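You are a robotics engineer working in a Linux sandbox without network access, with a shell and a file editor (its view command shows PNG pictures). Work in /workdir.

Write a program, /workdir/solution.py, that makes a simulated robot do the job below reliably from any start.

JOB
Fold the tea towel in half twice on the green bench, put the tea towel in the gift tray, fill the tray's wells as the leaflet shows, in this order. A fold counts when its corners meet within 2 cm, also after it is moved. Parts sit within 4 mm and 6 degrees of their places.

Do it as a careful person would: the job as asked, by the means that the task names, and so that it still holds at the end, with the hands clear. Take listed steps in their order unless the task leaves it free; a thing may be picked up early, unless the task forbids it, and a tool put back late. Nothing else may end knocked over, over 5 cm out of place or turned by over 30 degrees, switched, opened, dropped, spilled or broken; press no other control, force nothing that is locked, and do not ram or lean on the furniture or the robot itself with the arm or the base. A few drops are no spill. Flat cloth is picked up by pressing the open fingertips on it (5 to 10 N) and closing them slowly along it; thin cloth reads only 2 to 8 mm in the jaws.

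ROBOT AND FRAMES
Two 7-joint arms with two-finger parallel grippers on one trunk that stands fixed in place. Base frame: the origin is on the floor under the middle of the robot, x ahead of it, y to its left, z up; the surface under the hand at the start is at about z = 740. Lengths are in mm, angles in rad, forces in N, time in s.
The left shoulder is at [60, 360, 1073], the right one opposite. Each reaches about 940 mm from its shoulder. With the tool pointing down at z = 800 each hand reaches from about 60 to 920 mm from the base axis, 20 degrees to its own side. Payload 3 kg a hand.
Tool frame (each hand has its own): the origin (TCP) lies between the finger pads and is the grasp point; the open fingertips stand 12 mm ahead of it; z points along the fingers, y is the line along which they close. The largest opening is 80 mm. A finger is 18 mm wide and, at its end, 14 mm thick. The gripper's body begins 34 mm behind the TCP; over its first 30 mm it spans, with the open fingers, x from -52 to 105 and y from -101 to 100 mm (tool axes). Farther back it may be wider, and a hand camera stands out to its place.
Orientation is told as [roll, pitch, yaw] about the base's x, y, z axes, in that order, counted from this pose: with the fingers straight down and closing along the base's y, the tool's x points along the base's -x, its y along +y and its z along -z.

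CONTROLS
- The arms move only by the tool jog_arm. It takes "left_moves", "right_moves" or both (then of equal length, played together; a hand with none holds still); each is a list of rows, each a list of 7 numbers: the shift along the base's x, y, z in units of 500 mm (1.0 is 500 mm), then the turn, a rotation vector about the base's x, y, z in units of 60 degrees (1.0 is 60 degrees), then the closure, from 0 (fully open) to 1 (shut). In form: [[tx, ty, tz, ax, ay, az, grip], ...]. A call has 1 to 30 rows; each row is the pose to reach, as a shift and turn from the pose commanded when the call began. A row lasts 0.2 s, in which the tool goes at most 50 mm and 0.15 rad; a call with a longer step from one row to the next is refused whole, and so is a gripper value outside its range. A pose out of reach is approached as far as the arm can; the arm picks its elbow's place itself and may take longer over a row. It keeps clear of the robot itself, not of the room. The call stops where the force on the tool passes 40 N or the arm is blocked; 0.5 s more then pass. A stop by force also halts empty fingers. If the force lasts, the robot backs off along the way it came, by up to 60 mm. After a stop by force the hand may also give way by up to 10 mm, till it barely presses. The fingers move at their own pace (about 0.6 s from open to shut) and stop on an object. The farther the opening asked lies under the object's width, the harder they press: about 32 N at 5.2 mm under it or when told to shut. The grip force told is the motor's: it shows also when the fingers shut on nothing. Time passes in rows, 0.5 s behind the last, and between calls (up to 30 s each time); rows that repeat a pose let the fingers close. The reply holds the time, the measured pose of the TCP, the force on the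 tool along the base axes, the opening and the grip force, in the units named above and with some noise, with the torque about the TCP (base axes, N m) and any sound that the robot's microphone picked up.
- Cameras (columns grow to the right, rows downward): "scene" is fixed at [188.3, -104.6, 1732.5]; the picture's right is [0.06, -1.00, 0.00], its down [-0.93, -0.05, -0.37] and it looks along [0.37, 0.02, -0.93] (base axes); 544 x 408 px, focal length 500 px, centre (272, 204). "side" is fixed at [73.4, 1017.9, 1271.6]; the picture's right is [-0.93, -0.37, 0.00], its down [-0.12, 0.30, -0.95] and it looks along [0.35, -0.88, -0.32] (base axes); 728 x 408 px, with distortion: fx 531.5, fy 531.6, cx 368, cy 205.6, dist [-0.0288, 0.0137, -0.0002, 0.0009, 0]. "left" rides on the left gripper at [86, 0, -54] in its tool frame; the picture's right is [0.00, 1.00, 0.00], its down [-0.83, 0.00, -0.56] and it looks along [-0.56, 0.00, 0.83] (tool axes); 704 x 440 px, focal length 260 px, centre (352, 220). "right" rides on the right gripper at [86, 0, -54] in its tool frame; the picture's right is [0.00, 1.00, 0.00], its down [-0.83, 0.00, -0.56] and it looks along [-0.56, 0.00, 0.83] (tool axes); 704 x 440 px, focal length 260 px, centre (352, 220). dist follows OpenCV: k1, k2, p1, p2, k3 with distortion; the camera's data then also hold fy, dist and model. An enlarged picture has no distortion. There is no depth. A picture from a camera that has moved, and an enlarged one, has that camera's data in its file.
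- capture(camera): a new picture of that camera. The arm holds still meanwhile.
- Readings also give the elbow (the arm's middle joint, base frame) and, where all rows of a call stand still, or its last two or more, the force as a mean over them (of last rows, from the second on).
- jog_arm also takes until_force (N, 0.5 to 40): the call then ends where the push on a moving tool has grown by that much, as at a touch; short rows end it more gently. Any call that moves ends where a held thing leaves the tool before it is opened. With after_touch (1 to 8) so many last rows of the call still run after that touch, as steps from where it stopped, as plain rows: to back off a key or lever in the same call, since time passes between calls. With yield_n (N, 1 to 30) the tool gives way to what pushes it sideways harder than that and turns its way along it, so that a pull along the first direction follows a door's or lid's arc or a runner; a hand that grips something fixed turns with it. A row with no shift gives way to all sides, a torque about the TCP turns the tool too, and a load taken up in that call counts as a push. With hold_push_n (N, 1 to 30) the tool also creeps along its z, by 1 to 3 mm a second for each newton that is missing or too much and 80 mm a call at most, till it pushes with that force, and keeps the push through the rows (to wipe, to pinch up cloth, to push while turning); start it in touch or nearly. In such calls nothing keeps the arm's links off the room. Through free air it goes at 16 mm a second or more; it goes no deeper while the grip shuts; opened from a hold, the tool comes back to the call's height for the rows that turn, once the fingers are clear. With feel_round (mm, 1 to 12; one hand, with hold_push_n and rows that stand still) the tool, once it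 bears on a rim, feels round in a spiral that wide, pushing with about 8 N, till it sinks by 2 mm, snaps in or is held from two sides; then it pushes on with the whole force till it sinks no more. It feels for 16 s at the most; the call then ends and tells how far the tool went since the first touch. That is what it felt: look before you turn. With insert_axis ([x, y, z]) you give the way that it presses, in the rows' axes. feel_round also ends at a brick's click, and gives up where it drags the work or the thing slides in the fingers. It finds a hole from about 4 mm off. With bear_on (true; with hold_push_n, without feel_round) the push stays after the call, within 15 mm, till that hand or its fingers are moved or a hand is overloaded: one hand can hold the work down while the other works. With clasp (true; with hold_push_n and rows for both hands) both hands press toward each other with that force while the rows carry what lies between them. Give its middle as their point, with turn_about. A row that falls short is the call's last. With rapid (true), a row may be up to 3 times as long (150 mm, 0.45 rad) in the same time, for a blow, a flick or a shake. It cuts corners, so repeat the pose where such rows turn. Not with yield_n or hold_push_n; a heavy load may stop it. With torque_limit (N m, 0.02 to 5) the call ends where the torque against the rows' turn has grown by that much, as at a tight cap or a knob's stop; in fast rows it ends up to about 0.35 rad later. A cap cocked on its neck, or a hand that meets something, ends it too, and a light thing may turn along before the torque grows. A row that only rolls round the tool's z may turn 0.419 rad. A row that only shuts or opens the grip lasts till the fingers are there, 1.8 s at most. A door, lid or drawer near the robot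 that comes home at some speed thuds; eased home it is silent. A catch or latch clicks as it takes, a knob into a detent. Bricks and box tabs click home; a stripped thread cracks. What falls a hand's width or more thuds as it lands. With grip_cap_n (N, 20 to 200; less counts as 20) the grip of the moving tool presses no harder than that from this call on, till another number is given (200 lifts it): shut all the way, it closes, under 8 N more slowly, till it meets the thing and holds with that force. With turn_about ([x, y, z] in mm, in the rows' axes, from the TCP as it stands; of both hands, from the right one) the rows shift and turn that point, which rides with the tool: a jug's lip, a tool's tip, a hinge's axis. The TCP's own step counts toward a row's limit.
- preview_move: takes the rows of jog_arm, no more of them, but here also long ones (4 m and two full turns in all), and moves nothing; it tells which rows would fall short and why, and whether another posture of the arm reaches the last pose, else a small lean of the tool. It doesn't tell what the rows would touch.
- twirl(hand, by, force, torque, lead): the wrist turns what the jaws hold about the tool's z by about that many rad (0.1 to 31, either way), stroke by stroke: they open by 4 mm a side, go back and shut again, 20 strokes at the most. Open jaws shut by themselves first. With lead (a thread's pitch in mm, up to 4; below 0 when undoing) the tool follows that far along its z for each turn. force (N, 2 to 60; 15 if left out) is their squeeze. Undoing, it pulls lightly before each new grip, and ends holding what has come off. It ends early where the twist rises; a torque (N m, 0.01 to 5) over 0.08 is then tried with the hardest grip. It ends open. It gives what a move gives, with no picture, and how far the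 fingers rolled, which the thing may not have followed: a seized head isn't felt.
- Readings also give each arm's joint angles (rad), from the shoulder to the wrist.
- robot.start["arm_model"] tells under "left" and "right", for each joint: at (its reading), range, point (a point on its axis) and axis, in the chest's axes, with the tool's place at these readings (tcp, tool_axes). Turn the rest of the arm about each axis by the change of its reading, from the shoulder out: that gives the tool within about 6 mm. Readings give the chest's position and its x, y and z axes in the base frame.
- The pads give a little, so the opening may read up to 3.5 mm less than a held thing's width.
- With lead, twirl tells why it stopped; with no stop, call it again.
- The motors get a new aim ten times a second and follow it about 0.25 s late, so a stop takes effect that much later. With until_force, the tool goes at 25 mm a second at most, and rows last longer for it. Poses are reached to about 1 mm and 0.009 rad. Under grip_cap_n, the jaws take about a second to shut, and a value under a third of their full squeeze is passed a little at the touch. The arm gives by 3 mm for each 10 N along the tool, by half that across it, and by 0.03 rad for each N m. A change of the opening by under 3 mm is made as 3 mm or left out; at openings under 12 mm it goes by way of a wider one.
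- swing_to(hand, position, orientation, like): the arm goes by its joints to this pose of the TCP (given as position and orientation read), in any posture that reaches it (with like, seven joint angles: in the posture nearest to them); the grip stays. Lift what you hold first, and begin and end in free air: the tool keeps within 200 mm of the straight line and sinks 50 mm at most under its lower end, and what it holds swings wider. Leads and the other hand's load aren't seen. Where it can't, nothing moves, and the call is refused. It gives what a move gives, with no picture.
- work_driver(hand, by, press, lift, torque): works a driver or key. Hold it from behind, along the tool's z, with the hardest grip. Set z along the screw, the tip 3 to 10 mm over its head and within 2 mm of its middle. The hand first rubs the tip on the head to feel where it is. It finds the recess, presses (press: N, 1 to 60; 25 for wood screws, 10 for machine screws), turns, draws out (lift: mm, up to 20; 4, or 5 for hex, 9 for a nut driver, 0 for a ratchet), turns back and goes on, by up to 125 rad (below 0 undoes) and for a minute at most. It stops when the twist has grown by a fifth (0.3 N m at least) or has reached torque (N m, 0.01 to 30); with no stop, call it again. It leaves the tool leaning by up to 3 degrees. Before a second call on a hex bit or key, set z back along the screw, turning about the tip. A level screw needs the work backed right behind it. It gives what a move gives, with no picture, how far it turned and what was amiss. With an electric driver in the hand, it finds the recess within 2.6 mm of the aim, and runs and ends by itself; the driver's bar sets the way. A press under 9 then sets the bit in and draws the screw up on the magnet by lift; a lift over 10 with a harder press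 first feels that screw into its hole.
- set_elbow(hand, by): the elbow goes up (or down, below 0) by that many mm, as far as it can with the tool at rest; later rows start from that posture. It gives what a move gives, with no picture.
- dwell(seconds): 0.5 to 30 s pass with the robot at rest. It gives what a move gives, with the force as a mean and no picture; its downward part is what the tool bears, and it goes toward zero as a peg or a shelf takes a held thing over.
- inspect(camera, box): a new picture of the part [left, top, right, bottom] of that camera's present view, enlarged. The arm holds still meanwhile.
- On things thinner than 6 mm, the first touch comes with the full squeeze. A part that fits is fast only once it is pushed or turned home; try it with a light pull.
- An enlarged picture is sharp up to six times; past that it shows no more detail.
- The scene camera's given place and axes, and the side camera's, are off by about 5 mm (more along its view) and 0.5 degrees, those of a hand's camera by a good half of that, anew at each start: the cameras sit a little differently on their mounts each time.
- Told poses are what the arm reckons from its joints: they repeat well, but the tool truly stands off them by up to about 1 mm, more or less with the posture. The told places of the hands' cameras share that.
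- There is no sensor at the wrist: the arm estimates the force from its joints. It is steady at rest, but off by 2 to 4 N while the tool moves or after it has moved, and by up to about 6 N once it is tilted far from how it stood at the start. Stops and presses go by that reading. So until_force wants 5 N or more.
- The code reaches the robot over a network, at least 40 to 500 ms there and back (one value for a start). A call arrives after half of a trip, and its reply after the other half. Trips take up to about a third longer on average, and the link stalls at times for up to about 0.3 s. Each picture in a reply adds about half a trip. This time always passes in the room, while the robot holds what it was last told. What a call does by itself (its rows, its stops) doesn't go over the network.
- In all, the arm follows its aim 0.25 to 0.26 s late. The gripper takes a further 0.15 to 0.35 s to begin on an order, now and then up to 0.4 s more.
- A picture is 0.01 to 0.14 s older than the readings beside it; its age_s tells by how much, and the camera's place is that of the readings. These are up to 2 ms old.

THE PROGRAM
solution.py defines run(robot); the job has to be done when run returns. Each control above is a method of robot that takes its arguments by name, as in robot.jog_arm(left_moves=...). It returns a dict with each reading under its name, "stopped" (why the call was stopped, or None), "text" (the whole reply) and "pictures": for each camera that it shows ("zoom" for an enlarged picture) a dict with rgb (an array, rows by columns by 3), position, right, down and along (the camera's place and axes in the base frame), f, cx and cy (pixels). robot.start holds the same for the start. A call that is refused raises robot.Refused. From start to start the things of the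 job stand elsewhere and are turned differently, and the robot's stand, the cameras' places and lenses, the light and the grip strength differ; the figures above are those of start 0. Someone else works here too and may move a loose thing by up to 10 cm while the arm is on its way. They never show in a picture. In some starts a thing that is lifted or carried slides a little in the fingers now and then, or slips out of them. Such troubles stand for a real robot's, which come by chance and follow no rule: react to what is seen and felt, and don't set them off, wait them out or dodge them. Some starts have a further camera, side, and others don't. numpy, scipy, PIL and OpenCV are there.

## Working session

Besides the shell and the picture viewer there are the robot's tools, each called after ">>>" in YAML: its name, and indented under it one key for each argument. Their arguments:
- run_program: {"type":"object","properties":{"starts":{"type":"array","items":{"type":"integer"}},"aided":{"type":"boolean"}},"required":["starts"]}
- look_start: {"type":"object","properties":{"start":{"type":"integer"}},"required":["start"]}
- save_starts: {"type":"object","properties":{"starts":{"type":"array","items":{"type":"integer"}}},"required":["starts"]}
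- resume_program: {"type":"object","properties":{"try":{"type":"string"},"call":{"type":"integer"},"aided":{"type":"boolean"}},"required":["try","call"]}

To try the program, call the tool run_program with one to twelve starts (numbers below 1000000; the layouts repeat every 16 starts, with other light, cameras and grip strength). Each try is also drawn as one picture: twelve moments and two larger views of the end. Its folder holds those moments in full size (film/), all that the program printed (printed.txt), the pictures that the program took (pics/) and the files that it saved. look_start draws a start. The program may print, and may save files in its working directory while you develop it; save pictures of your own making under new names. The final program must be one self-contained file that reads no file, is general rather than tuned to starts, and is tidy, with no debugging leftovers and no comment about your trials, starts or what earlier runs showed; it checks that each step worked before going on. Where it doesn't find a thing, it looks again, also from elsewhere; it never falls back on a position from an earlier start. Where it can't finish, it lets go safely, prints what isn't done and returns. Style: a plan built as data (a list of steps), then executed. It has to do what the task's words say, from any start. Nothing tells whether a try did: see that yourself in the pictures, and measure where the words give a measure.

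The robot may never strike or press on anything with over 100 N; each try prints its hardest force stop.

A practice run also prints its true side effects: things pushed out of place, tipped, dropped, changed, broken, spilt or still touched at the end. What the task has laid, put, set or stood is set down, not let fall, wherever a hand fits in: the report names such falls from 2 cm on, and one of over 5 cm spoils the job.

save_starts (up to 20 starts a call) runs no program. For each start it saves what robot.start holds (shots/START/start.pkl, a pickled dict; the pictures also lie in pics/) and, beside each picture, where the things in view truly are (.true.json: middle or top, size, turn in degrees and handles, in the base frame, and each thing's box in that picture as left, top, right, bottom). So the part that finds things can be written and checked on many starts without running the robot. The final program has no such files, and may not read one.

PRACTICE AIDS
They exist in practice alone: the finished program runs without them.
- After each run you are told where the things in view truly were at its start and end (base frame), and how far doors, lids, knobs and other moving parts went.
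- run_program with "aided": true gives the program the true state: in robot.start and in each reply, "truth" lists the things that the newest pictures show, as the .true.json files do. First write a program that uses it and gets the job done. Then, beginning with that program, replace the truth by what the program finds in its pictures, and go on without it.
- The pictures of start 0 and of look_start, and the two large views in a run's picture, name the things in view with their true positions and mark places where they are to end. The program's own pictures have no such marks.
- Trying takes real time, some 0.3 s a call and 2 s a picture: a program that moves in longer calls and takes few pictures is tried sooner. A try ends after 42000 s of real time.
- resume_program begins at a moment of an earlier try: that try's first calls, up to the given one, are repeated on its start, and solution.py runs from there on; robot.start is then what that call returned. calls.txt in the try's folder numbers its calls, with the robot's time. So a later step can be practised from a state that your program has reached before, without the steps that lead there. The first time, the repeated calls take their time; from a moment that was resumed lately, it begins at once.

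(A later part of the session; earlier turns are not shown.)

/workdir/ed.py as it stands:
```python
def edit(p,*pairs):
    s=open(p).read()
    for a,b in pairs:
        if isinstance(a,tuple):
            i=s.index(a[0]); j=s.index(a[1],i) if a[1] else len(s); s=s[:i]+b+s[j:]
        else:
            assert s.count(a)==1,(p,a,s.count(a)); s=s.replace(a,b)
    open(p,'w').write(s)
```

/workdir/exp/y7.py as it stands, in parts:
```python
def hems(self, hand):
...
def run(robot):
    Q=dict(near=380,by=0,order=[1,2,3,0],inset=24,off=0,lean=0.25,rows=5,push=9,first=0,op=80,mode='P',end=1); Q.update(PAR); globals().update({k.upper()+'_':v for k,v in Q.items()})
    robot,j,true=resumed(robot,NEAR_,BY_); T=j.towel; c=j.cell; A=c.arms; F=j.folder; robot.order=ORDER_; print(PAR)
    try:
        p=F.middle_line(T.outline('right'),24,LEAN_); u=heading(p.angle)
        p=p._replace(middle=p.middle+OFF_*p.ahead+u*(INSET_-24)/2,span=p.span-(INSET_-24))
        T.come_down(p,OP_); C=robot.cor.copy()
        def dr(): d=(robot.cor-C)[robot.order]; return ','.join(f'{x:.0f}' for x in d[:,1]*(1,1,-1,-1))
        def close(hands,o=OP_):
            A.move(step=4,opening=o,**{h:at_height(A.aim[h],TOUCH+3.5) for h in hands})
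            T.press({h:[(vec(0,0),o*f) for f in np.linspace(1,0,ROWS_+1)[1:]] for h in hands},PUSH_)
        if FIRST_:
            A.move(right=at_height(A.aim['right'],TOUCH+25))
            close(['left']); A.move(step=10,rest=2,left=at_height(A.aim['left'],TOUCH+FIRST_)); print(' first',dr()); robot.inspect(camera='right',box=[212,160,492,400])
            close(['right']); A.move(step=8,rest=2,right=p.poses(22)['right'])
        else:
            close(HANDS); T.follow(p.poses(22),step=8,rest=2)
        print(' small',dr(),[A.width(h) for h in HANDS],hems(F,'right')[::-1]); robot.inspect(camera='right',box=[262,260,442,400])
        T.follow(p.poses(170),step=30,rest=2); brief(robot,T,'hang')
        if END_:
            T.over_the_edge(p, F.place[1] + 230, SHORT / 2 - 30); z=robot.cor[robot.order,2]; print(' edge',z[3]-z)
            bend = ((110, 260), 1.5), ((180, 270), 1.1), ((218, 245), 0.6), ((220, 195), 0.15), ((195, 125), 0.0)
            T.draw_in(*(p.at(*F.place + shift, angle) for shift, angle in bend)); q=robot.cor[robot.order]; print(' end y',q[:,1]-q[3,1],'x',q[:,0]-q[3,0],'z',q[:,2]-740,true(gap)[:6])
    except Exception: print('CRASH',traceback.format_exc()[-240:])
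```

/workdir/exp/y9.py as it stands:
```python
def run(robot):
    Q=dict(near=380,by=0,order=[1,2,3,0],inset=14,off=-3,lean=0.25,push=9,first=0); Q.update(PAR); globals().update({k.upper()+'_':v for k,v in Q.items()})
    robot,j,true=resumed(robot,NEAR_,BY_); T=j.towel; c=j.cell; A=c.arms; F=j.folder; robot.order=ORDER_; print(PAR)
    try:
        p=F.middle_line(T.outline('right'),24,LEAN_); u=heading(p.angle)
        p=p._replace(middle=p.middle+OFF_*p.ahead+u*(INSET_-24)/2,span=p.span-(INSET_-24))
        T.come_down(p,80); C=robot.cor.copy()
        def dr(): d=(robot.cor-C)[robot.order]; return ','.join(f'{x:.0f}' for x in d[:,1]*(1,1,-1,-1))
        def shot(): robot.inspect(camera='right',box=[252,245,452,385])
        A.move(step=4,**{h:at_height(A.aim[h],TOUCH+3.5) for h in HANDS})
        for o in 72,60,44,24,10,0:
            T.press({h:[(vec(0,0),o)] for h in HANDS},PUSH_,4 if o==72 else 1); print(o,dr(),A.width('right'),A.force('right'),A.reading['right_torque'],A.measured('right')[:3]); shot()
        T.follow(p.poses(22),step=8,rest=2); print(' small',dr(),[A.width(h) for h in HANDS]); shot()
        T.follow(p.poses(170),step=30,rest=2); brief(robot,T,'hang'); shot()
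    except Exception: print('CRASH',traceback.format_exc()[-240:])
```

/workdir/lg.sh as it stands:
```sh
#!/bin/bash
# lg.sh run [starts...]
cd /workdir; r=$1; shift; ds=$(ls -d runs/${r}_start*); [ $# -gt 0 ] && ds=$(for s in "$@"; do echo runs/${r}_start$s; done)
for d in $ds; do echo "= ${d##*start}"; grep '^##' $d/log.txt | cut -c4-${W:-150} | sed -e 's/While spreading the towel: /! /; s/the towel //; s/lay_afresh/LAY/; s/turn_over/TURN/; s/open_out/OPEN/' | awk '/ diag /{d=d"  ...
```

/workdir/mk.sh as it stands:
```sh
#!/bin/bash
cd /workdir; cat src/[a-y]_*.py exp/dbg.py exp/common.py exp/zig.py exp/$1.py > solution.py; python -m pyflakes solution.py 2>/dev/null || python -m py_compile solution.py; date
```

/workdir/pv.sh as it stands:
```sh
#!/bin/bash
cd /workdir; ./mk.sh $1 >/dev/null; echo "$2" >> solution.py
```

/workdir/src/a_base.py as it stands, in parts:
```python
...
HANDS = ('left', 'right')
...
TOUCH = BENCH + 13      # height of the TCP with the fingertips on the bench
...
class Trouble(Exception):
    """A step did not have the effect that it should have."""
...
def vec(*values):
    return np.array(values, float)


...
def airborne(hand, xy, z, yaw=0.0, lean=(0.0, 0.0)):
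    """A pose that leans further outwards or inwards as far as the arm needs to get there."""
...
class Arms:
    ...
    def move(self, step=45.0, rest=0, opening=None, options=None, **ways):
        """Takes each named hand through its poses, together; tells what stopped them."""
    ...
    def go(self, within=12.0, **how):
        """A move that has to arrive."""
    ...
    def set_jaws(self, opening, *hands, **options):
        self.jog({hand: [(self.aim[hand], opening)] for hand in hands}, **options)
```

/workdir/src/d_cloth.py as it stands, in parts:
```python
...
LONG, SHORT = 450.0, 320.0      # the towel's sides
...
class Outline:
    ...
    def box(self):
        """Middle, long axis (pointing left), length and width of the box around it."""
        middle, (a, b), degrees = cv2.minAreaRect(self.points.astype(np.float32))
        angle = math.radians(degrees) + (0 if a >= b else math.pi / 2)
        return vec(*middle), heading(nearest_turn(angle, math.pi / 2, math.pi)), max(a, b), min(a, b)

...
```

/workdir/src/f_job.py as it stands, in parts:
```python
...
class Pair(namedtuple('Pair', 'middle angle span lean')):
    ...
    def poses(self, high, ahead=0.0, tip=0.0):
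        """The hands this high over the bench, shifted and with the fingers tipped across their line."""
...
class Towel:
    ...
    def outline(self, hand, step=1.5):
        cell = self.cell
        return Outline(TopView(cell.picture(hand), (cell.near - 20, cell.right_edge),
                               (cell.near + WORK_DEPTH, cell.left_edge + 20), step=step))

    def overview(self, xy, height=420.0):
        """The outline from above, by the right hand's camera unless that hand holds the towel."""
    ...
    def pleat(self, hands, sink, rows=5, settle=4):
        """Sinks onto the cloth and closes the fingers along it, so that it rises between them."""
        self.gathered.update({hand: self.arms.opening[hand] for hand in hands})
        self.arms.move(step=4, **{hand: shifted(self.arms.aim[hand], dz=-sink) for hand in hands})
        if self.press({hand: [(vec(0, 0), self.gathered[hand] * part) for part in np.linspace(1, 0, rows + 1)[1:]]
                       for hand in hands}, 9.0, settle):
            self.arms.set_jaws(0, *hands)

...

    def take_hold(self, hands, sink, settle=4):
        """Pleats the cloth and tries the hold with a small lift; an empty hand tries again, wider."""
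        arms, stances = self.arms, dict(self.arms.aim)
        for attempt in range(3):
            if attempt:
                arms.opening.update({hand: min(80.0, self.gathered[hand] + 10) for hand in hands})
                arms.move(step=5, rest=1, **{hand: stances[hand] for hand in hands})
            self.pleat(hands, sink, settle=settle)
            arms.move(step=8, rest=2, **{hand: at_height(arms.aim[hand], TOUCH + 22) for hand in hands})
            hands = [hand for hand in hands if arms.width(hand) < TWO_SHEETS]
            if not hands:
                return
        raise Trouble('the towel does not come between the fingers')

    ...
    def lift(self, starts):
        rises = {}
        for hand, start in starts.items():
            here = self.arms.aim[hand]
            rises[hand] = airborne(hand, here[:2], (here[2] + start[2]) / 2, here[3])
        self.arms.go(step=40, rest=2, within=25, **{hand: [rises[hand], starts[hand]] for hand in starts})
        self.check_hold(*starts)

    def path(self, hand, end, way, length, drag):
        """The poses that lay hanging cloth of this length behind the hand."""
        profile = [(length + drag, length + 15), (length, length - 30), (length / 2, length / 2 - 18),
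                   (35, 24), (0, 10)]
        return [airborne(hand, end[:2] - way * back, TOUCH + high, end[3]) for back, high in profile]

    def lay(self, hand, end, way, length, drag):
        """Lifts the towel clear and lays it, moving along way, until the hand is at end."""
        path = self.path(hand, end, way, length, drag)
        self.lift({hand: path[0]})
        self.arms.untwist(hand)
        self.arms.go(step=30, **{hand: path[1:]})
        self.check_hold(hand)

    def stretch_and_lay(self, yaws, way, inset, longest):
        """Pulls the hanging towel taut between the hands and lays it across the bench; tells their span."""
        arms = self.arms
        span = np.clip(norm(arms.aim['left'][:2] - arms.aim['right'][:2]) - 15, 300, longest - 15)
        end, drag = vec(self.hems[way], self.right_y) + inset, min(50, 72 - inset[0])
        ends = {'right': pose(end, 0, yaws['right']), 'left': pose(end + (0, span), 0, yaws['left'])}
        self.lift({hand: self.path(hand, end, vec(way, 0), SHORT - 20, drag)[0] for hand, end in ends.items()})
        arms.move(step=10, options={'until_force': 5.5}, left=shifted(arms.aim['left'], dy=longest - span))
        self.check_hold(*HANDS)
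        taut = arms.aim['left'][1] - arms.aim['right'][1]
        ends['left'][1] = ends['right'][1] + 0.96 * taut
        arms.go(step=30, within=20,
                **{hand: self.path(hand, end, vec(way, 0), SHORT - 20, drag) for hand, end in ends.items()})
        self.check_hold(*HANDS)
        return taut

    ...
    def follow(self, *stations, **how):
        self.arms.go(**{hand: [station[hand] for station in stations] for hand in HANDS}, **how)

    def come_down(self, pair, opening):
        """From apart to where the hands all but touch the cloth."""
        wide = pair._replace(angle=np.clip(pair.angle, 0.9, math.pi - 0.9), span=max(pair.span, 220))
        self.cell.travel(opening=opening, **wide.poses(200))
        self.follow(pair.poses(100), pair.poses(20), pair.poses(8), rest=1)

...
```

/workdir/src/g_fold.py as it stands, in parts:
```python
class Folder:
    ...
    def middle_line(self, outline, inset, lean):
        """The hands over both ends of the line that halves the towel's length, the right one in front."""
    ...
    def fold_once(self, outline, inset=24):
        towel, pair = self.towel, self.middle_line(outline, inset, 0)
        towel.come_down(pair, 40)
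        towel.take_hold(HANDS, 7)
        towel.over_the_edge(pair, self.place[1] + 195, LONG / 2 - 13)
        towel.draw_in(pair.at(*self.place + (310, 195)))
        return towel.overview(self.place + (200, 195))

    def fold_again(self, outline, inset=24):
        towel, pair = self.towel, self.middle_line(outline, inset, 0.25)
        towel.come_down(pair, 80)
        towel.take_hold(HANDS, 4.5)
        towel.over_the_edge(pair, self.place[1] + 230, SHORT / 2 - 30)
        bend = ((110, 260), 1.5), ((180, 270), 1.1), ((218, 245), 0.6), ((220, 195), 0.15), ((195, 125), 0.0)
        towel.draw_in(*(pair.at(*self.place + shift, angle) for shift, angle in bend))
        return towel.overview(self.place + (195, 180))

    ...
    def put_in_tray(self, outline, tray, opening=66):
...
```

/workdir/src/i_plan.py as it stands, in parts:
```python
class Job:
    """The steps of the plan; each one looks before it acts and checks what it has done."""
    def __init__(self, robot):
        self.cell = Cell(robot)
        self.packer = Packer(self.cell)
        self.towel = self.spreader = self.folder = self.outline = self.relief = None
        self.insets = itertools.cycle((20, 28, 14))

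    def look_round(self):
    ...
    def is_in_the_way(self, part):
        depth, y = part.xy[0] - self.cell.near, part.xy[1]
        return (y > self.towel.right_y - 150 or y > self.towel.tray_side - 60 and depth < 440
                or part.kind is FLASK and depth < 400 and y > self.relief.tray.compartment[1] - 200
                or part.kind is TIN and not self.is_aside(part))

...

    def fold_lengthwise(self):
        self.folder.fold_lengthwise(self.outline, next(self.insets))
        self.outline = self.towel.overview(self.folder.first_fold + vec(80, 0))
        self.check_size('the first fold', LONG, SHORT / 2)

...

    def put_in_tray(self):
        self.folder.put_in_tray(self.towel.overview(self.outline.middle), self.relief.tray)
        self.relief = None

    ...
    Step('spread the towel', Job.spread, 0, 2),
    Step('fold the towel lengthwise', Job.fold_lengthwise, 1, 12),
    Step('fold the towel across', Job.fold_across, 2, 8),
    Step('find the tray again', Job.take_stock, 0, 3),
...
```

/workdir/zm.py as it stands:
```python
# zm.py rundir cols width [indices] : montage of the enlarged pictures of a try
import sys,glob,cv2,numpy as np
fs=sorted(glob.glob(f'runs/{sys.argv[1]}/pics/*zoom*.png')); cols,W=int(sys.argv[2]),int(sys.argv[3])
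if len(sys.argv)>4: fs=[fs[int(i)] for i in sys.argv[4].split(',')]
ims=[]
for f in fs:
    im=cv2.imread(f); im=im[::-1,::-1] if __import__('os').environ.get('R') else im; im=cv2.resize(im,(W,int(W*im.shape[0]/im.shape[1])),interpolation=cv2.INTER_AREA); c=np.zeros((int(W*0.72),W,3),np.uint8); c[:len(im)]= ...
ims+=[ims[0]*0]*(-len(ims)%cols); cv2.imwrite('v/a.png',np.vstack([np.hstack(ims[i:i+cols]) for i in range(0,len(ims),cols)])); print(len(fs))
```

View /workdir/v/a.png

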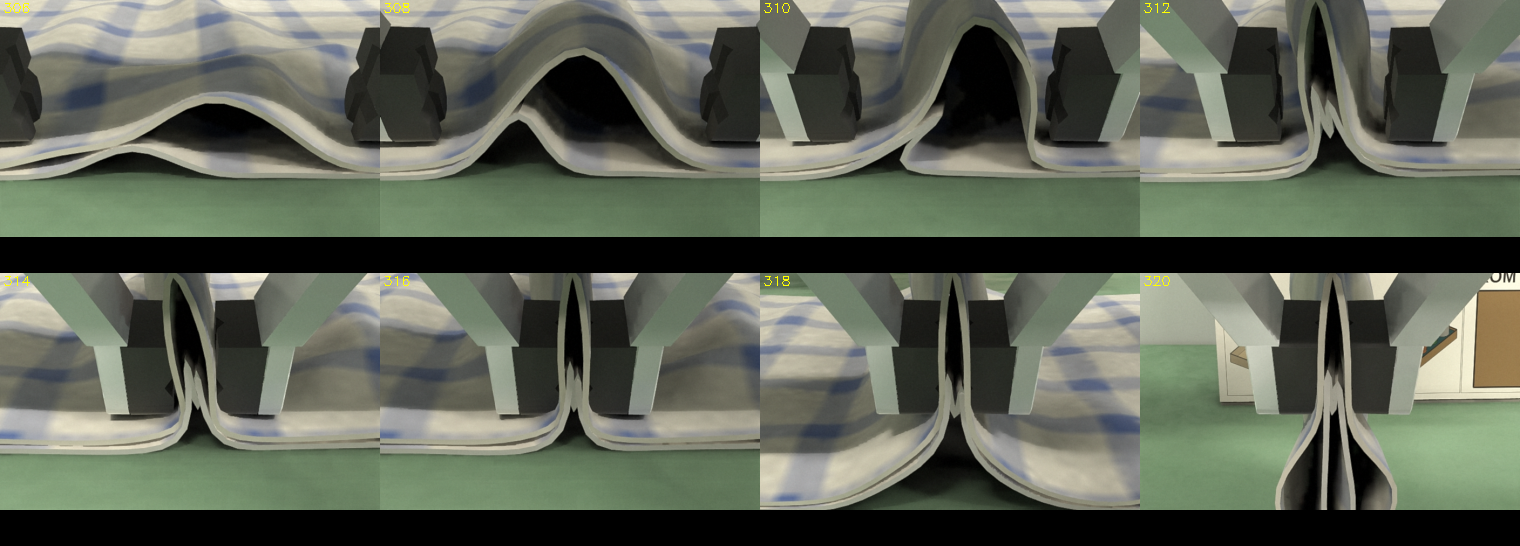

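```bash
cd /workdir && python - <<'EOF'
from ed import edit
edit('exp/y7.py',("            close(HANDS); T.follow","""            close(HANDS); shot()
            if AGAIN_:
                T.follow(p.poses(9)); A.set_jaws(AGAIN_,*HANDS); print(' open',dr()); shot(); close(HANDS,AGAIN_)
            T.follow"""),("mode='P'","again=0"),
("        def close(","        def shot(): robot.inspect(camera='right',box=[252,245,452,385])\n        def close("),
(",hems(F,'right')[::-1]); robot.inspect(camera='right',box=[262,260,442,400])","); shot()"))
EOF
./pv.sh y7 "PAR=dict(again=40,off=-3,inset=16)"
```

```text
(no output)
```

>>> resume_program:
  try: "081_start56"
  call: 250
  aided: true

```text
start 56: the program ran to its end; ended at 659 s after 20 calls; force stops 0; side effects: none; picture: runs/105_start56/film.png
truly, at the start (base frame, mm): tea towel middle [589.0, 253.0, 759.0], its own corners [[551.0, 177.0, 741.0], [627.0, 156.0, 741.0], [574.0, 331.0, 741.0], [508.0, 360.0, 741.0]], 26% lying open; green bench top [745.0, 0.0, 740.0], turned 90.0 degrees; gift tray top [550.0, -243.0, 744.0], turned 90.0 degrees; copper cup middle [661.0, -60.0, 770.0], turned 137.0 degrees; copper cup middle [758.0, -225.0, 770.0], turned -139.0 degrees; tea tin middle [805.0, -10.0, 775.0], turned 116.0 degrees; pocket flask middle [778.0, -418.0, 820.0], turned 134.0 degrees; gift tray middle [550.0, -280.0, 757.0], turned -90.0 degrees; gift leaflet middle [988.0, -21.0, 873.0], turned -88.0 degrees
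truly, at the end (base frame, mm): tea towel middle [576.0, 21.0, 745.0], its own corners [[476.0, 108.0, 742.0], [465.0, 89.0, 741.0], [467.0, 98.0, 741.0], [477.0, 110.0, 741.0]], 25% lying open; green bench top [745.0, 0.0, 740.0], turned 90.0 degrees; gift tray top [550.0, -243.0, 744.0], turned 90.0 degrees; copper cup middle [560.0, -566.0, 770.0], turned 139.0 degrees; copper cup middle [758.0, -225.0, 770.0], turned -139.0 degrees; tea tin middle [650.0, -567.0, 775.0], turned 118.0 degrees; pocket flask middle [440.0, -567.0, 820.0], turned 133.0 degrees; gift tray middle [550.0, -280.0, 757.0], turned -90.0 degrees; gift leaflet middle [988.0, -21.0, 873.0], turned -88.0 degrees
```

```bash
cd /workdir && ./pv.sh y7 "PAR=dict(again=36,off=-3,inset=24,op=68)"
```

```text
(no output)
```

>>> resume_program:
  try: "081_start56"
  call: 250
  aided: true

```text
start 56: the program ran to its end; ended at 654 s after 20 calls; force stops 0; side effects: none; picture: runs/106_start56/film.png
truly, at the start (base frame, mm): tea towel middle [589.0, 253.0, 759.0], its own corners [[551.0, 177.0, 741.0], [627.0, 156.0, 741.0], [574.0, 331.0, 741.0], [508.0, 360.0, 741.0]], 26% lying open; green bench top [745.0, 0.0, 740.0], turned 90.0 degrees; gift tray top [550.0, -243.0, 744.0], turned 90.0 degrees; copper cup middle [661.0, -60.0, 770.0], turned 137.0 degrees; copper cup middle [758.0, -225.0, 770.0], turned -139.0 degrees; tea tin middle [805.0, -10.0, 775.0], turned 116.0 degrees; pocket flask middle [778.0, -418.0, 820.0], turned 134.0 degrees; gift tray middle [550.0, -280.0, 757.0], turned -90.0 degrees; gift leaflet middle [988.0, -21.0, 873.0], turned -88.0 degrees
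truly, at the end (base frame, mm): tea towel middle [567.0, 29.0, 744.0], its own corners [[444.0, 84.0, 743.0], [457.0, 100.0, 741.0], [469.0, 119.0, 743.0], [453.0, 103.0, 742.0]], 27% lying open; green bench top [745.0, 0.0, 740.0], turned 90.0 degrees; gift tray top [550.0, -243.0, 744.0], turned 90.0 degrees; copper cup middle [560.0, -566.0, 770.0], turned 139.0 degrees; copper cup middle [758.0, -225.0, 770.0], turned -139.0 degrees; tea tin middle [650.0, -567.0, 775.0], turned 118.0 degrees; pocket flask middle [440.0, -567.0, 820.0], turned 133.0 degrees; gift tray middle [550.0, -280.0, 757.0], turned -90.0 degrees; gift leaflet middle [988.0, -21.0, 873.0], turned -88.0 degrees
```

```bash
cd /workdir && for r in 105 106; do ./lg.sh $r; done; R=1 python zm.py '10[56]*' 6 260
```

```text
= 56
#0 {'again': 40, 'off': -3, 'inset': 16}
#8  open 30,27,24,24
#12  small 46,38,37,36 [3.4, 4.2]
#14   hang a 26,-1,-6,-22  s -8,-10,-3,-7  z 50,39,41,42
#16  edge [-16.  -4.   6.   0.] p[3.4,4.2]
#20  end y [-19. -10.   2.   0.] x [-11.  -9.   1.   0.] z [1. 1. 1. 2.] GAP 24
= 56
#0 {'again': 36, 'off': -3, 'inset': 24, 'op': 68}
#8  open 27,26,27,27
#12  small 36,32,50,51 [3.0, 4.6]
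#14   hang a 25,10,13,-12  s -21,-14,-26,-43  z 49,20,43,74
#16  edge [22. 47. 28.  0.] p[3.0,4.6]
#20  end y [16. 35. 19.  0.] x [13. 25.  9.  0.] z [1. 3. 2. 3.] GAP 43
6
```

View /workdir/v/a.png

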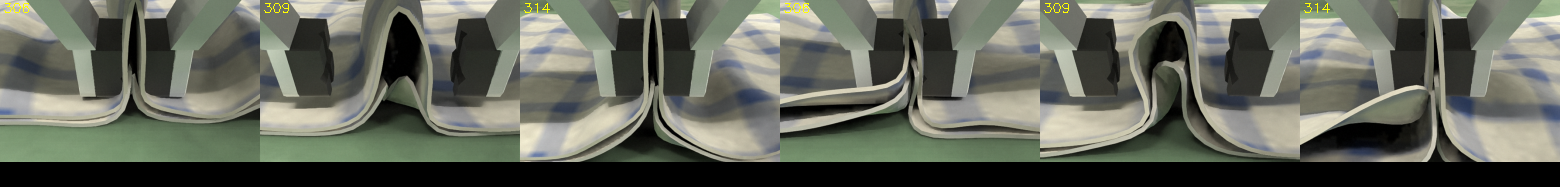

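```bash
cd /workdir && cat views.py; W=110 ./lg.sh 067 48 49 51 52 | grep -v lower
```

```text
# views.py run cols [starts]
import sys,glob,cv2,numpy as np
cols=int(sys.argv[2]); rows=[]
for f in sorted(glob.glob(f'/workdir/runs/{sys.argv[1]}_start*/views.png')):
    s=f.split('start')[1].split('/')[0]
    if len(sys.argv)>3 and s not in sys.argv[3].split(','): continue
    im=cv2.imread(f); n=im.shape[1]//265; im=np.hstack([im,np.zeros((200,265*(-n%cols),3),np.uint8)])
    for k in range(0,im.shape[1],265*cols): r=im[:,k:k+265*cols].copy(); cv2.putText(r,s,(3,195),0,0.6,(255,255,255),2); rows.append(r)
cv2.imwrite('/workdir/v/a.png',np.vstack(rows)); print(len(rows))
= 48
#102 swing right [ 1.1  0.3 -0.1  1.6  0.   1.3  1. ]
#103 start 250x245 a28 k3.1 N300 F259 R234 L247 z[0,1,0,0] 
#137 swing left [ 1.6  0.2 -1.1  1.4  0.2  1.6  2.1] p[4.6,2.7] d418
#167 swing left [-0.7 -0.3 -0.   2.4 -0.   1.1 -0.7] p[2.5,2.5] d510 p[3.8,2.5]
#168 OPEN 454x270 a70 k2.7 N51 F25 R140 L111 z[0,0,0,8] 
#181 LAY 458x318 a89 k2.7 N42 F19 R61 L12 z[0,0,10,0]  p[2.5,2.9]
#193 TURN 461x236 a71 k2.8 N9 F6 R206 L196 z[15,3,3,2]  p[2.5,1.5]
#201 ! is not between the fingers.
#208 LAY 461x228 a70 k2.9 N25 F10 R204 L199 z[15,10,8,2] 
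#222 LAY 454x324 a95 k2.4 N32 F-0 R23 L4 z[9,11,0,7]  p[2.7,3.4]
#233 TURN 461x239 a69 k2.6 N23 F19 R215 L205 z[0,0,19,11]  p[2.5,2.5]
#246 swing left [-0.7 -0.3 -0.   2.4 -0.   1.1 -0.7] p[2.5,2.5]
#247 LAY 458x316 a92 k2.7 N26 F17 R44 L21 z[0,0,0,0] 
#252 ! the left hand stayed 210 mm short: stopped in row 3 (right hand): the  p[2.5,8.4]
#265 swing right [ 1.1  0.3 -0.1  1.6  0.   1.3  1. ]
#266 TURN 357x176 a32 k3.1 N303 F204 R267 L257 z[0,8,0,12] 
#275 swing left [-1.4 -0.6  1.5  1.4  0.6  1.7 -1.3]
#282 ! the right hand stayed 72 mm short: None.
#287 swing left [-0.7 -0.3 -0.   2.4 -0.   1.1 -0.7]
#290 OPEN 417x223 a40 k3.0 N244 F296 R69 L160 z[7,0,0,0] 
#299 swing left [-1.4 -0.4  1.7  1.4  0.4  1.6 -1.2]
#308 ! is not between the fingers.
#313 swing left [-0.7 -0.3 -0.   2.4 -0.   1.1 -0.7]
#316 OPEN 340x246 a36 k1.8 N233 F314 R113 L191 z[6,2,16,0] 
#325 swing left [ 0.6  0.1  0.1  1.5 -0.   1.6 -0.9]
#355 swing left [-0.7 -0.3 -0.   2.4 -0.   1.1 -0.7] p[2.3,5.9] d491 p[4.2,2.5]
#356 OPEN 447x301 a79 k2.5 N11 F39 R86 L83 z[0,0,0,3] 
#365 ! is not between the fingers.
#372 LAY 452x288 a77 k2.6 N8 F32 R87 L77 z[0,0,0,2] 
#386 swing left [-0.7 -0.3 -0.   2.4 -0.   1.1 -0.7] p[2.5,2.9]
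#387 LAY 460x322 a95 k2.6 N-3 F34 R55 L3 z[0,0,0,0] 
#398 TURN 462x251 a77 k2.8 N16 F-3 R175 L155 z[14,8,5,1]  p[2.3,2.5]
#407 ! is not between the fingers.
#414 LAY 457x244 a75 k2.9 N24 F1 R181 L161 z[14,7,4,1] 
#428 LAY 461x322 a97 k2.7 N41 F-2 R20 L10 z[10,12,5,13]  p[2.9,2.7]
#428 enough
= 49
#144 swing right [ 1.1  0.4 -0.   1.4  0.   1.3  1. ]
#145 start 275x200 a26 k2.9 N297 F227 R189 L250 z[0,0,12,0] 
#153 swing left [ 1.9  0.4 -1.7  1.6  0.4  1.6  1.8]
#181 swing left [ 1.4  0.  -0.8  1.6  0.   1.6 -1. ] p[3.0,3.0] d498
#216 OPEN 456x323 a89 k2.1 N6 F24 R54 L22 z[11,0,0,2]  p[2.4,3.0] d510 p[2.7,5.1]
#230 LAY 459x329 a100 k1.9 N-0 F3 R16 L-5 z[10,0,0,7]  p[2.4,2.7]
#241 TURN 460x255 a79 k2.1 N-4 F2 R161 L160 z[0,0,12,2]  p[2.4,2.7]
#249 ! the left hand stayed 384 mm short: stopped in row 3 (right hand): the  p[2.7,1.6]
#257 LAY 386x249 a53 k2.2 N286 F421 R-25 L-27 z[12,2,23,0] 
#266 swing left [-0.3  0.   0.8  1.6  0.   1.6 -1. ]
#296 swing left [-1.3 -0.8  1.3  1.5  0.8  1.8  1.6] p[4.1,8.4] d325
#300 ! the right hand stayed 112 mm short: None.
#305 swing left [-0.7 -0.3 -0.   2.4 -0.   1.1 -0.8]
#307 swing right [-0.2 -0.6  0.2  2.6  0.1  1.1 -0. ]
#309 swing right [ 1.1  0.4 -0.   1.4  0.   1.3  1. ]
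#310 OPEN 462x146 a37 k2.7 N379 F392 R-47 L-54 z[0,0,2,2] 
#319 swing left [-0.3  0.   0.8  1.6 -0.   1.6 -1. ]
#346 swing left [-1.3 -0.8  1.3  1.5  0.8  1.8  1.6] p[3.8,3.0] d436
#376 swing left [-0.7 -0.3 -0.   2.4 -0.   1.1 -0.7] p[2.2,4.6] d495 p[2.7,2.4]
#377 swing right [ 1.1  0.4 -0.   1.4  0.   1.3  1. ]
#378 OPEN 450x308 a86 k2.3 N6 F70 R155 L13 z[0,5,7,11] 
#386 ! is not between the fingers.
#393 LAY 456x317 a86 k2.4 N22 F66 R152 L11 z[0,5,8,8] 
#401 ! is not between the fingers.
#408 swing right [ 1.1  0.4 -0.   1.4  0.   1.3  1. ]
#409 LAY 457x312 a86 k2.3 N27 F66 R154 L17 z[0,4,8,9] 
#422 LAY 459x327 a94 k2.2 N4 F15 R90 L-1 z[0,5,0,7]  p[2.4,4.1]
#433 TURN 476x247 a72 k2.7 N8 F4 R240 L154 z[14,4,11,5]  p[2.4,2.7]
#446 swing left [-0.7 -0.3 -0.   2.4 -0.   1.1 -0.7] p[2.4,2.4]
#447 LAY 459x329 a101 k2.4 N8 F4 R19 L-2 z[11,0,0,6] 
#447 enough
= 51
#63 Could not stand the parts clear of the folding place: the right hand stayed 274 mm short: out of r
#130 Could not stand the parts clear of the folding place: the right hand stayed 113 mm short: None.
#136 swing right [-0.2 -0.6  0.2  2.6  0.1  1.1 -0. ]
#174 start 253x231 a30 k3.0 N379 F356 R117 L124 z[2,0,0,0] 
#189 ! is not between the fingers.
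#196 OPEN 434x217 a36 k2.4 N93 F244 R203 L160 z[1,20,0,0] 
#229 ! the left hand stayed 184 mm short: stopped in row 4 (left hand): the h p[2.8,4.8] d479 p[8.6,2.8]
#234 swing left [-0.7 -0.3 -0.   2.4 -0.   1.1 -0.7]
#243 swing right [ 0.8  0.2  0.   1.7 -0.   1.2  0.8]
#244 OPEN 374x154 a27 k3.0 N372 F208 R119 L218 z[0,0,12,0] 
#261 ! has slipped out of the right hand. p[3.8,7.2]
#273 OPEN 293x176 a22 k3.2 N303 F392 R231 L264 z[1,1,0,0] 
#355 swing left [-0.7 -0.3 -0.   2.4 -0.   1.1 -0.7] p[4.8,3.6] d315 p[4.4,3.8] d355 p[2.2,3.0] d487
#356 OPEN 554x236 a53 k3.1 N-103 F304 R25 L4 z[3,0,0,13] 
#364 swing left [ 0.6  0.4  0.   1.2 -0.   1.3 -2.2]
#393 swing left [ 0.6  0.4  0.   1.2 -0.   1.3 -0.9] p[2.6,3.2] d449
#421 swing left [ 0.7  0.4  0.   1.2 -0.   1.3 -0.9] p[3.4,2.0] d409
#451 OPEN 446x302 a81 k2.4 N22 F19 R90 L71 z[0,0,0,12]  p[2.8,10.4] d487 p[2.6,10.6]
#464 swing left [-0.7 -0.3 -0.   2.4 -0.   1.1 -0.7] p[2.2,3.0]
#465 LAY 471x288 a82 k2.6 N71 F3 R80 L67 z[1,11,0,3] 
#476 TURN 459x209 a59 k2.6 N21 F49 R286 L242 z[0,0,5,1]  p[2.2,2.6]
#489 LAY 523x277 a54 k3.0 N-71 F286 R6 L26 z[5,19,11,17]  p[2.6,2.4]
#489 enough
= 52
#83 start 305x203 a31 k3.1 N356 F359 R120 L130 z[7,0,0,0] 
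#120 swing left [ 0.6 -0.3 -0.   1.9 -0.   1.5 -1. ] p[3.7,3.0] d450
#149 OPEN 449x312 a84 k2.2 N20 F22 R53 L36 z[0,0,0,4]  p[2.9,2.4] d510 p[3.0,2.2]
#158 ! is not between the fingers.
#165 LAY 454x304 a86 k2.0 N23 F14 R32 L49 z[0,0,0,0] 
#179 LAY 466x313 a84 k2.1 N35 F-3 R19 L74 z[10,0,0,0]  p[2.9,3.3]
#190 TURN 479x234 a66 k2.2 N-3 F9 R169 L253 z[0,7,5,3]  p[2.1,2.5]
#199 ! is not between the fingers.
#206 LAY 473x225 a64 k2.2 N9 F12 R175 L255 z[1,2,2,6] 
#214 ! the left hand stayed 352 mm short: stopped in row 3 (right hand): the  p[3.0,1.5]
#220 swing left [-0.7 -0.3 -0.   2.4 -0.   1.1 -0.7]
#223 LAY 370x227 a42 k2.2 N170 F173 R164 L250 z[2,0,1,40] 
#259 OPEN 435x271 a40 k2.7 N281 F-3 R15 L71 z[6,0,9,1]  p[3.3,3.1] d510 p[3.1,3.1]
#268 swing left [ 0.6 -0.3 -0.   1.9 -0.   1.5 -1. ]
#296 swing left [ 0.5 -0.3 -0.   1.9 -0.   1.5 -1. ] p[3.5,5.3] d420
#329 OPEN 454x272 a71 k2.3 N43 F16 R81 L116 z[7,3,5,6]  p[2.7,3.7] d510 p[2.6,2.6]
#344 LAY 421x327 a83 k2.5 N59 F63 R118 L7 z[0,3,0,15]  p[2.4,7.1]
#351 ! is not between the fingers.
#358 swing right [ 1.1  0.5  0.   1.3 -0.   1.4  1.2]
#359 TURN 423x328 a84 k2.6 N69 F42 R116 L6 z[2,2,0,15] 
#371 TURN 476x233 a69 k2.7 N-7 F28 R206 L173 z[0,0,6,4]  p[3.1,2.6]
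#380 ! is not between the fingers.
#387 LAY 463x232 a67 k2.6 N13 F32 R208 L180 z[2,0,6,4] 
#401 LAY 459x324 a96 k2.3 N19 F8 R13 L22 z[5,0,0,6]  p[1.7,3.2]
#413 TURN 456x223 a61 k2.2 N16 F12 R194 L243 z[0,5,6,1]  p[2.4,2.3]
#422 ! is not between the fingers.
#429 LAY 456x214 a59 k2.0 N32 F12 R201 L241 z[0,6,6,1] 
#443 LAY 454x281 a82 k2.3 N23 F6 R84 L92 z[0,1,6,14]  p[3.7,6.9]
#443 enough
```

```bash
cd /workdir && cp -r src old/src_106 && python - <<'EOF'
from ed import edit
edit('src/f_job.py',
("    def take_hold(self, hands, sink, settle=4):\n","    def take_hold(self, hands, sink, settle=4, deeper=0.0):\n"),
("            self.pleat(hands, sink, settle=settle)\n","""            self.pleat(hands, sink, settle=settle)
            if deeper:
                arms.move(**{hand: stances[hand] for hand in hands})
                arms.set_jaws(deeper, *hands)
                self.pleat(hands, sink)
"""),
("""        self.lift({hand: self.path(hand, end, vec(way, 0), SHORT - 20, drag)[0] for hand, end in ends.items()})
""","""        path = self.path_over_edge if way > 0 else functools.partial(self.path, way=vec(way, 0), length=SHORT - 20, drag=drag)
        self.lift({hand: path(hand, end)[0] for hand, end in ends.items()})
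"""),
("""        arms.go(step=30, within=20,
                **{hand: self.path(hand, end, vec(way, 0), SHORT - 20, drag) for hand, end in ends.items()})
""","""        arms.go(step=30, within=20, **{hand: path(hand, end) for hand, end in ends.items()})
"""),
("    def lay(self, hand, end, way, length, drag):","""    def path_over_edge(self, hand, end):
        \"\"\"The poses that let the towel down in front of the bench and draw it in over the edge.\"\"\"
        near = self.cell.near
        profile = [(max(near, 330), SHORT), (near - 33, SHORT), (near - 33, SHORT - 90), (near + 30, 130),
                   (near + 130, 70), (end[0] - 35, 24), (end[0], 10)]
        return [airborne(hand, (x, end[1]), TOUCH + high, end[3]) for x, high in profile]

    def lay(self, hand, end, way, length, drag):"""))
edit('src/g_fold.py',
("""    def fold_again(self, outline, inset=24):
        towel, pair = self.towel, self.middle_line(outline, inset, 0.25)
        towel.come_down(pair, 80)
        towel.take_hold(HANDS, 4.5)
""","""    def fold_again(self, outline, inset=17):
        towel, pair = self.towel, self.middle_line(outline, inset, 0.25)
        pair = pair._replace(middle=pair.middle - 2.5 * pair.ahead)
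        towel.come_down(pair, 80)
        towel.take_hold(HANDS, 4.5, deeper=44)
"""))
edit('src/i_plan.py',
("        self.insets = itertools.cycle((20, 28, 14))\n",""),
("depth < 400 and","depth < 430 and"),
(("    def fold_lengthwise(self):","    def put_in_tray(self):"),'''    def fold_once(self):
        self.outline = self.folder.fold_once(self.outline)
        self.check_size('the first fold', SHORT, LONG / 2)

    def fold_again(self):
        self.outline = self.folder.fold_again(self.outline)
        self.check_size('the second fold', LONG / 2, SHORT / 2)

    def check_size(self, fold, length, width):
        seen = self.outline.box()[2:]
        if not (-10 < seen[0] - length < 35 and -25 < seen[1] - width < 30):
            raise Trouble(f'after {fold} the towel measures {seen[0]:.0f} by {seen[1]:.0f} mm')

'''),
("self.folder.put_in_tray(self.towel.overview(self.outline.middle), self.relief.tray)","self.folder.put_in_tray(self.towel.overview(self.outline.middle), self.relief.tray)"),
("'fold the towel lengthwise', Job.fold_lengthwise","'fold the towel in half', Job.fold_once"),
("'fold the towel across', Job.fold_across","'fold the towel in half again', Job.fold_again"))
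EOF
sed -n 28,60p src/i_plan.py; cat ed.py; ./mk.sh m1; timeout 500 python mock.py "[(510,330,300,430,0)]*7+[(510,330,324,455,0)]" 2>&1 | tail -20 | cut -c1-200
```

```text
    def clear_bench(self):
        for _ in range(2 * len(LEAFLET)):
            relief = self.take_stock()
            self.towel = Towel(self.cell, relief.tray)
            if not any(map(self.is_in_the_way, relief.parts)):
                break
            self.packer.set_aside(relief, itertools.filterfalse(self.is_aside, relief.parts), self.is_in_the_way)
        self.spreader, self.folder = Spreader(self.towel), Folder(self.towel)

    def spread(self):
        self.outline = self.spreader.spread()

    def fold_once(self):
        self.outline = self.folder.fold_once(self.outline)
        self.check_size('the first fold', SHORT, LONG / 2)

    def fold_again(self):
        self.outline = self.folder.fold_again(self.outline)
        self.check_size('the second fold', LONG / 2, SHORT / 2)

    def check_size(self, fold, length, width):
        seen = self.outline.box()[2:]
        if not (-10 < seen[0] - length < 35 and -25 < seen[1] - width < 30):
            raise Trouble(f'after {fold} the towel measures {seen[0]:.0f} by {seen[1]:.0f} mm')

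    def put_in_tray(self):
        self.folder.put_in_tray(self.towel.overview(self.outline.middle), self.relief.tray)
        self.relief = None

    def fill_well(self, well):
        relief, kind = self.relief or self.take_stock(), LEAFLET[well]
        for _ in range(3):
            if relief.is_filled(well):
def edit(p,*pairs):
    s=open(p).read()
    for a,b in pairs:
        if isinstance(a,tuple):
            i=s.index(a[0]); j=s.index(a[1],i) if a[1] else len(s); s=s[:i]+b+s[j:]
        else:
            assert s.count(a)==1,(p,a,s.count(a)); s=s.replace(a,b)
    open(p,'w').write(s)
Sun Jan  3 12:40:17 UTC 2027
mock ok 246.50000000000009
```

```bash
cd /workdir && ./mk.sh w1
```

```text
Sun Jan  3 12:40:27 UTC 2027
```

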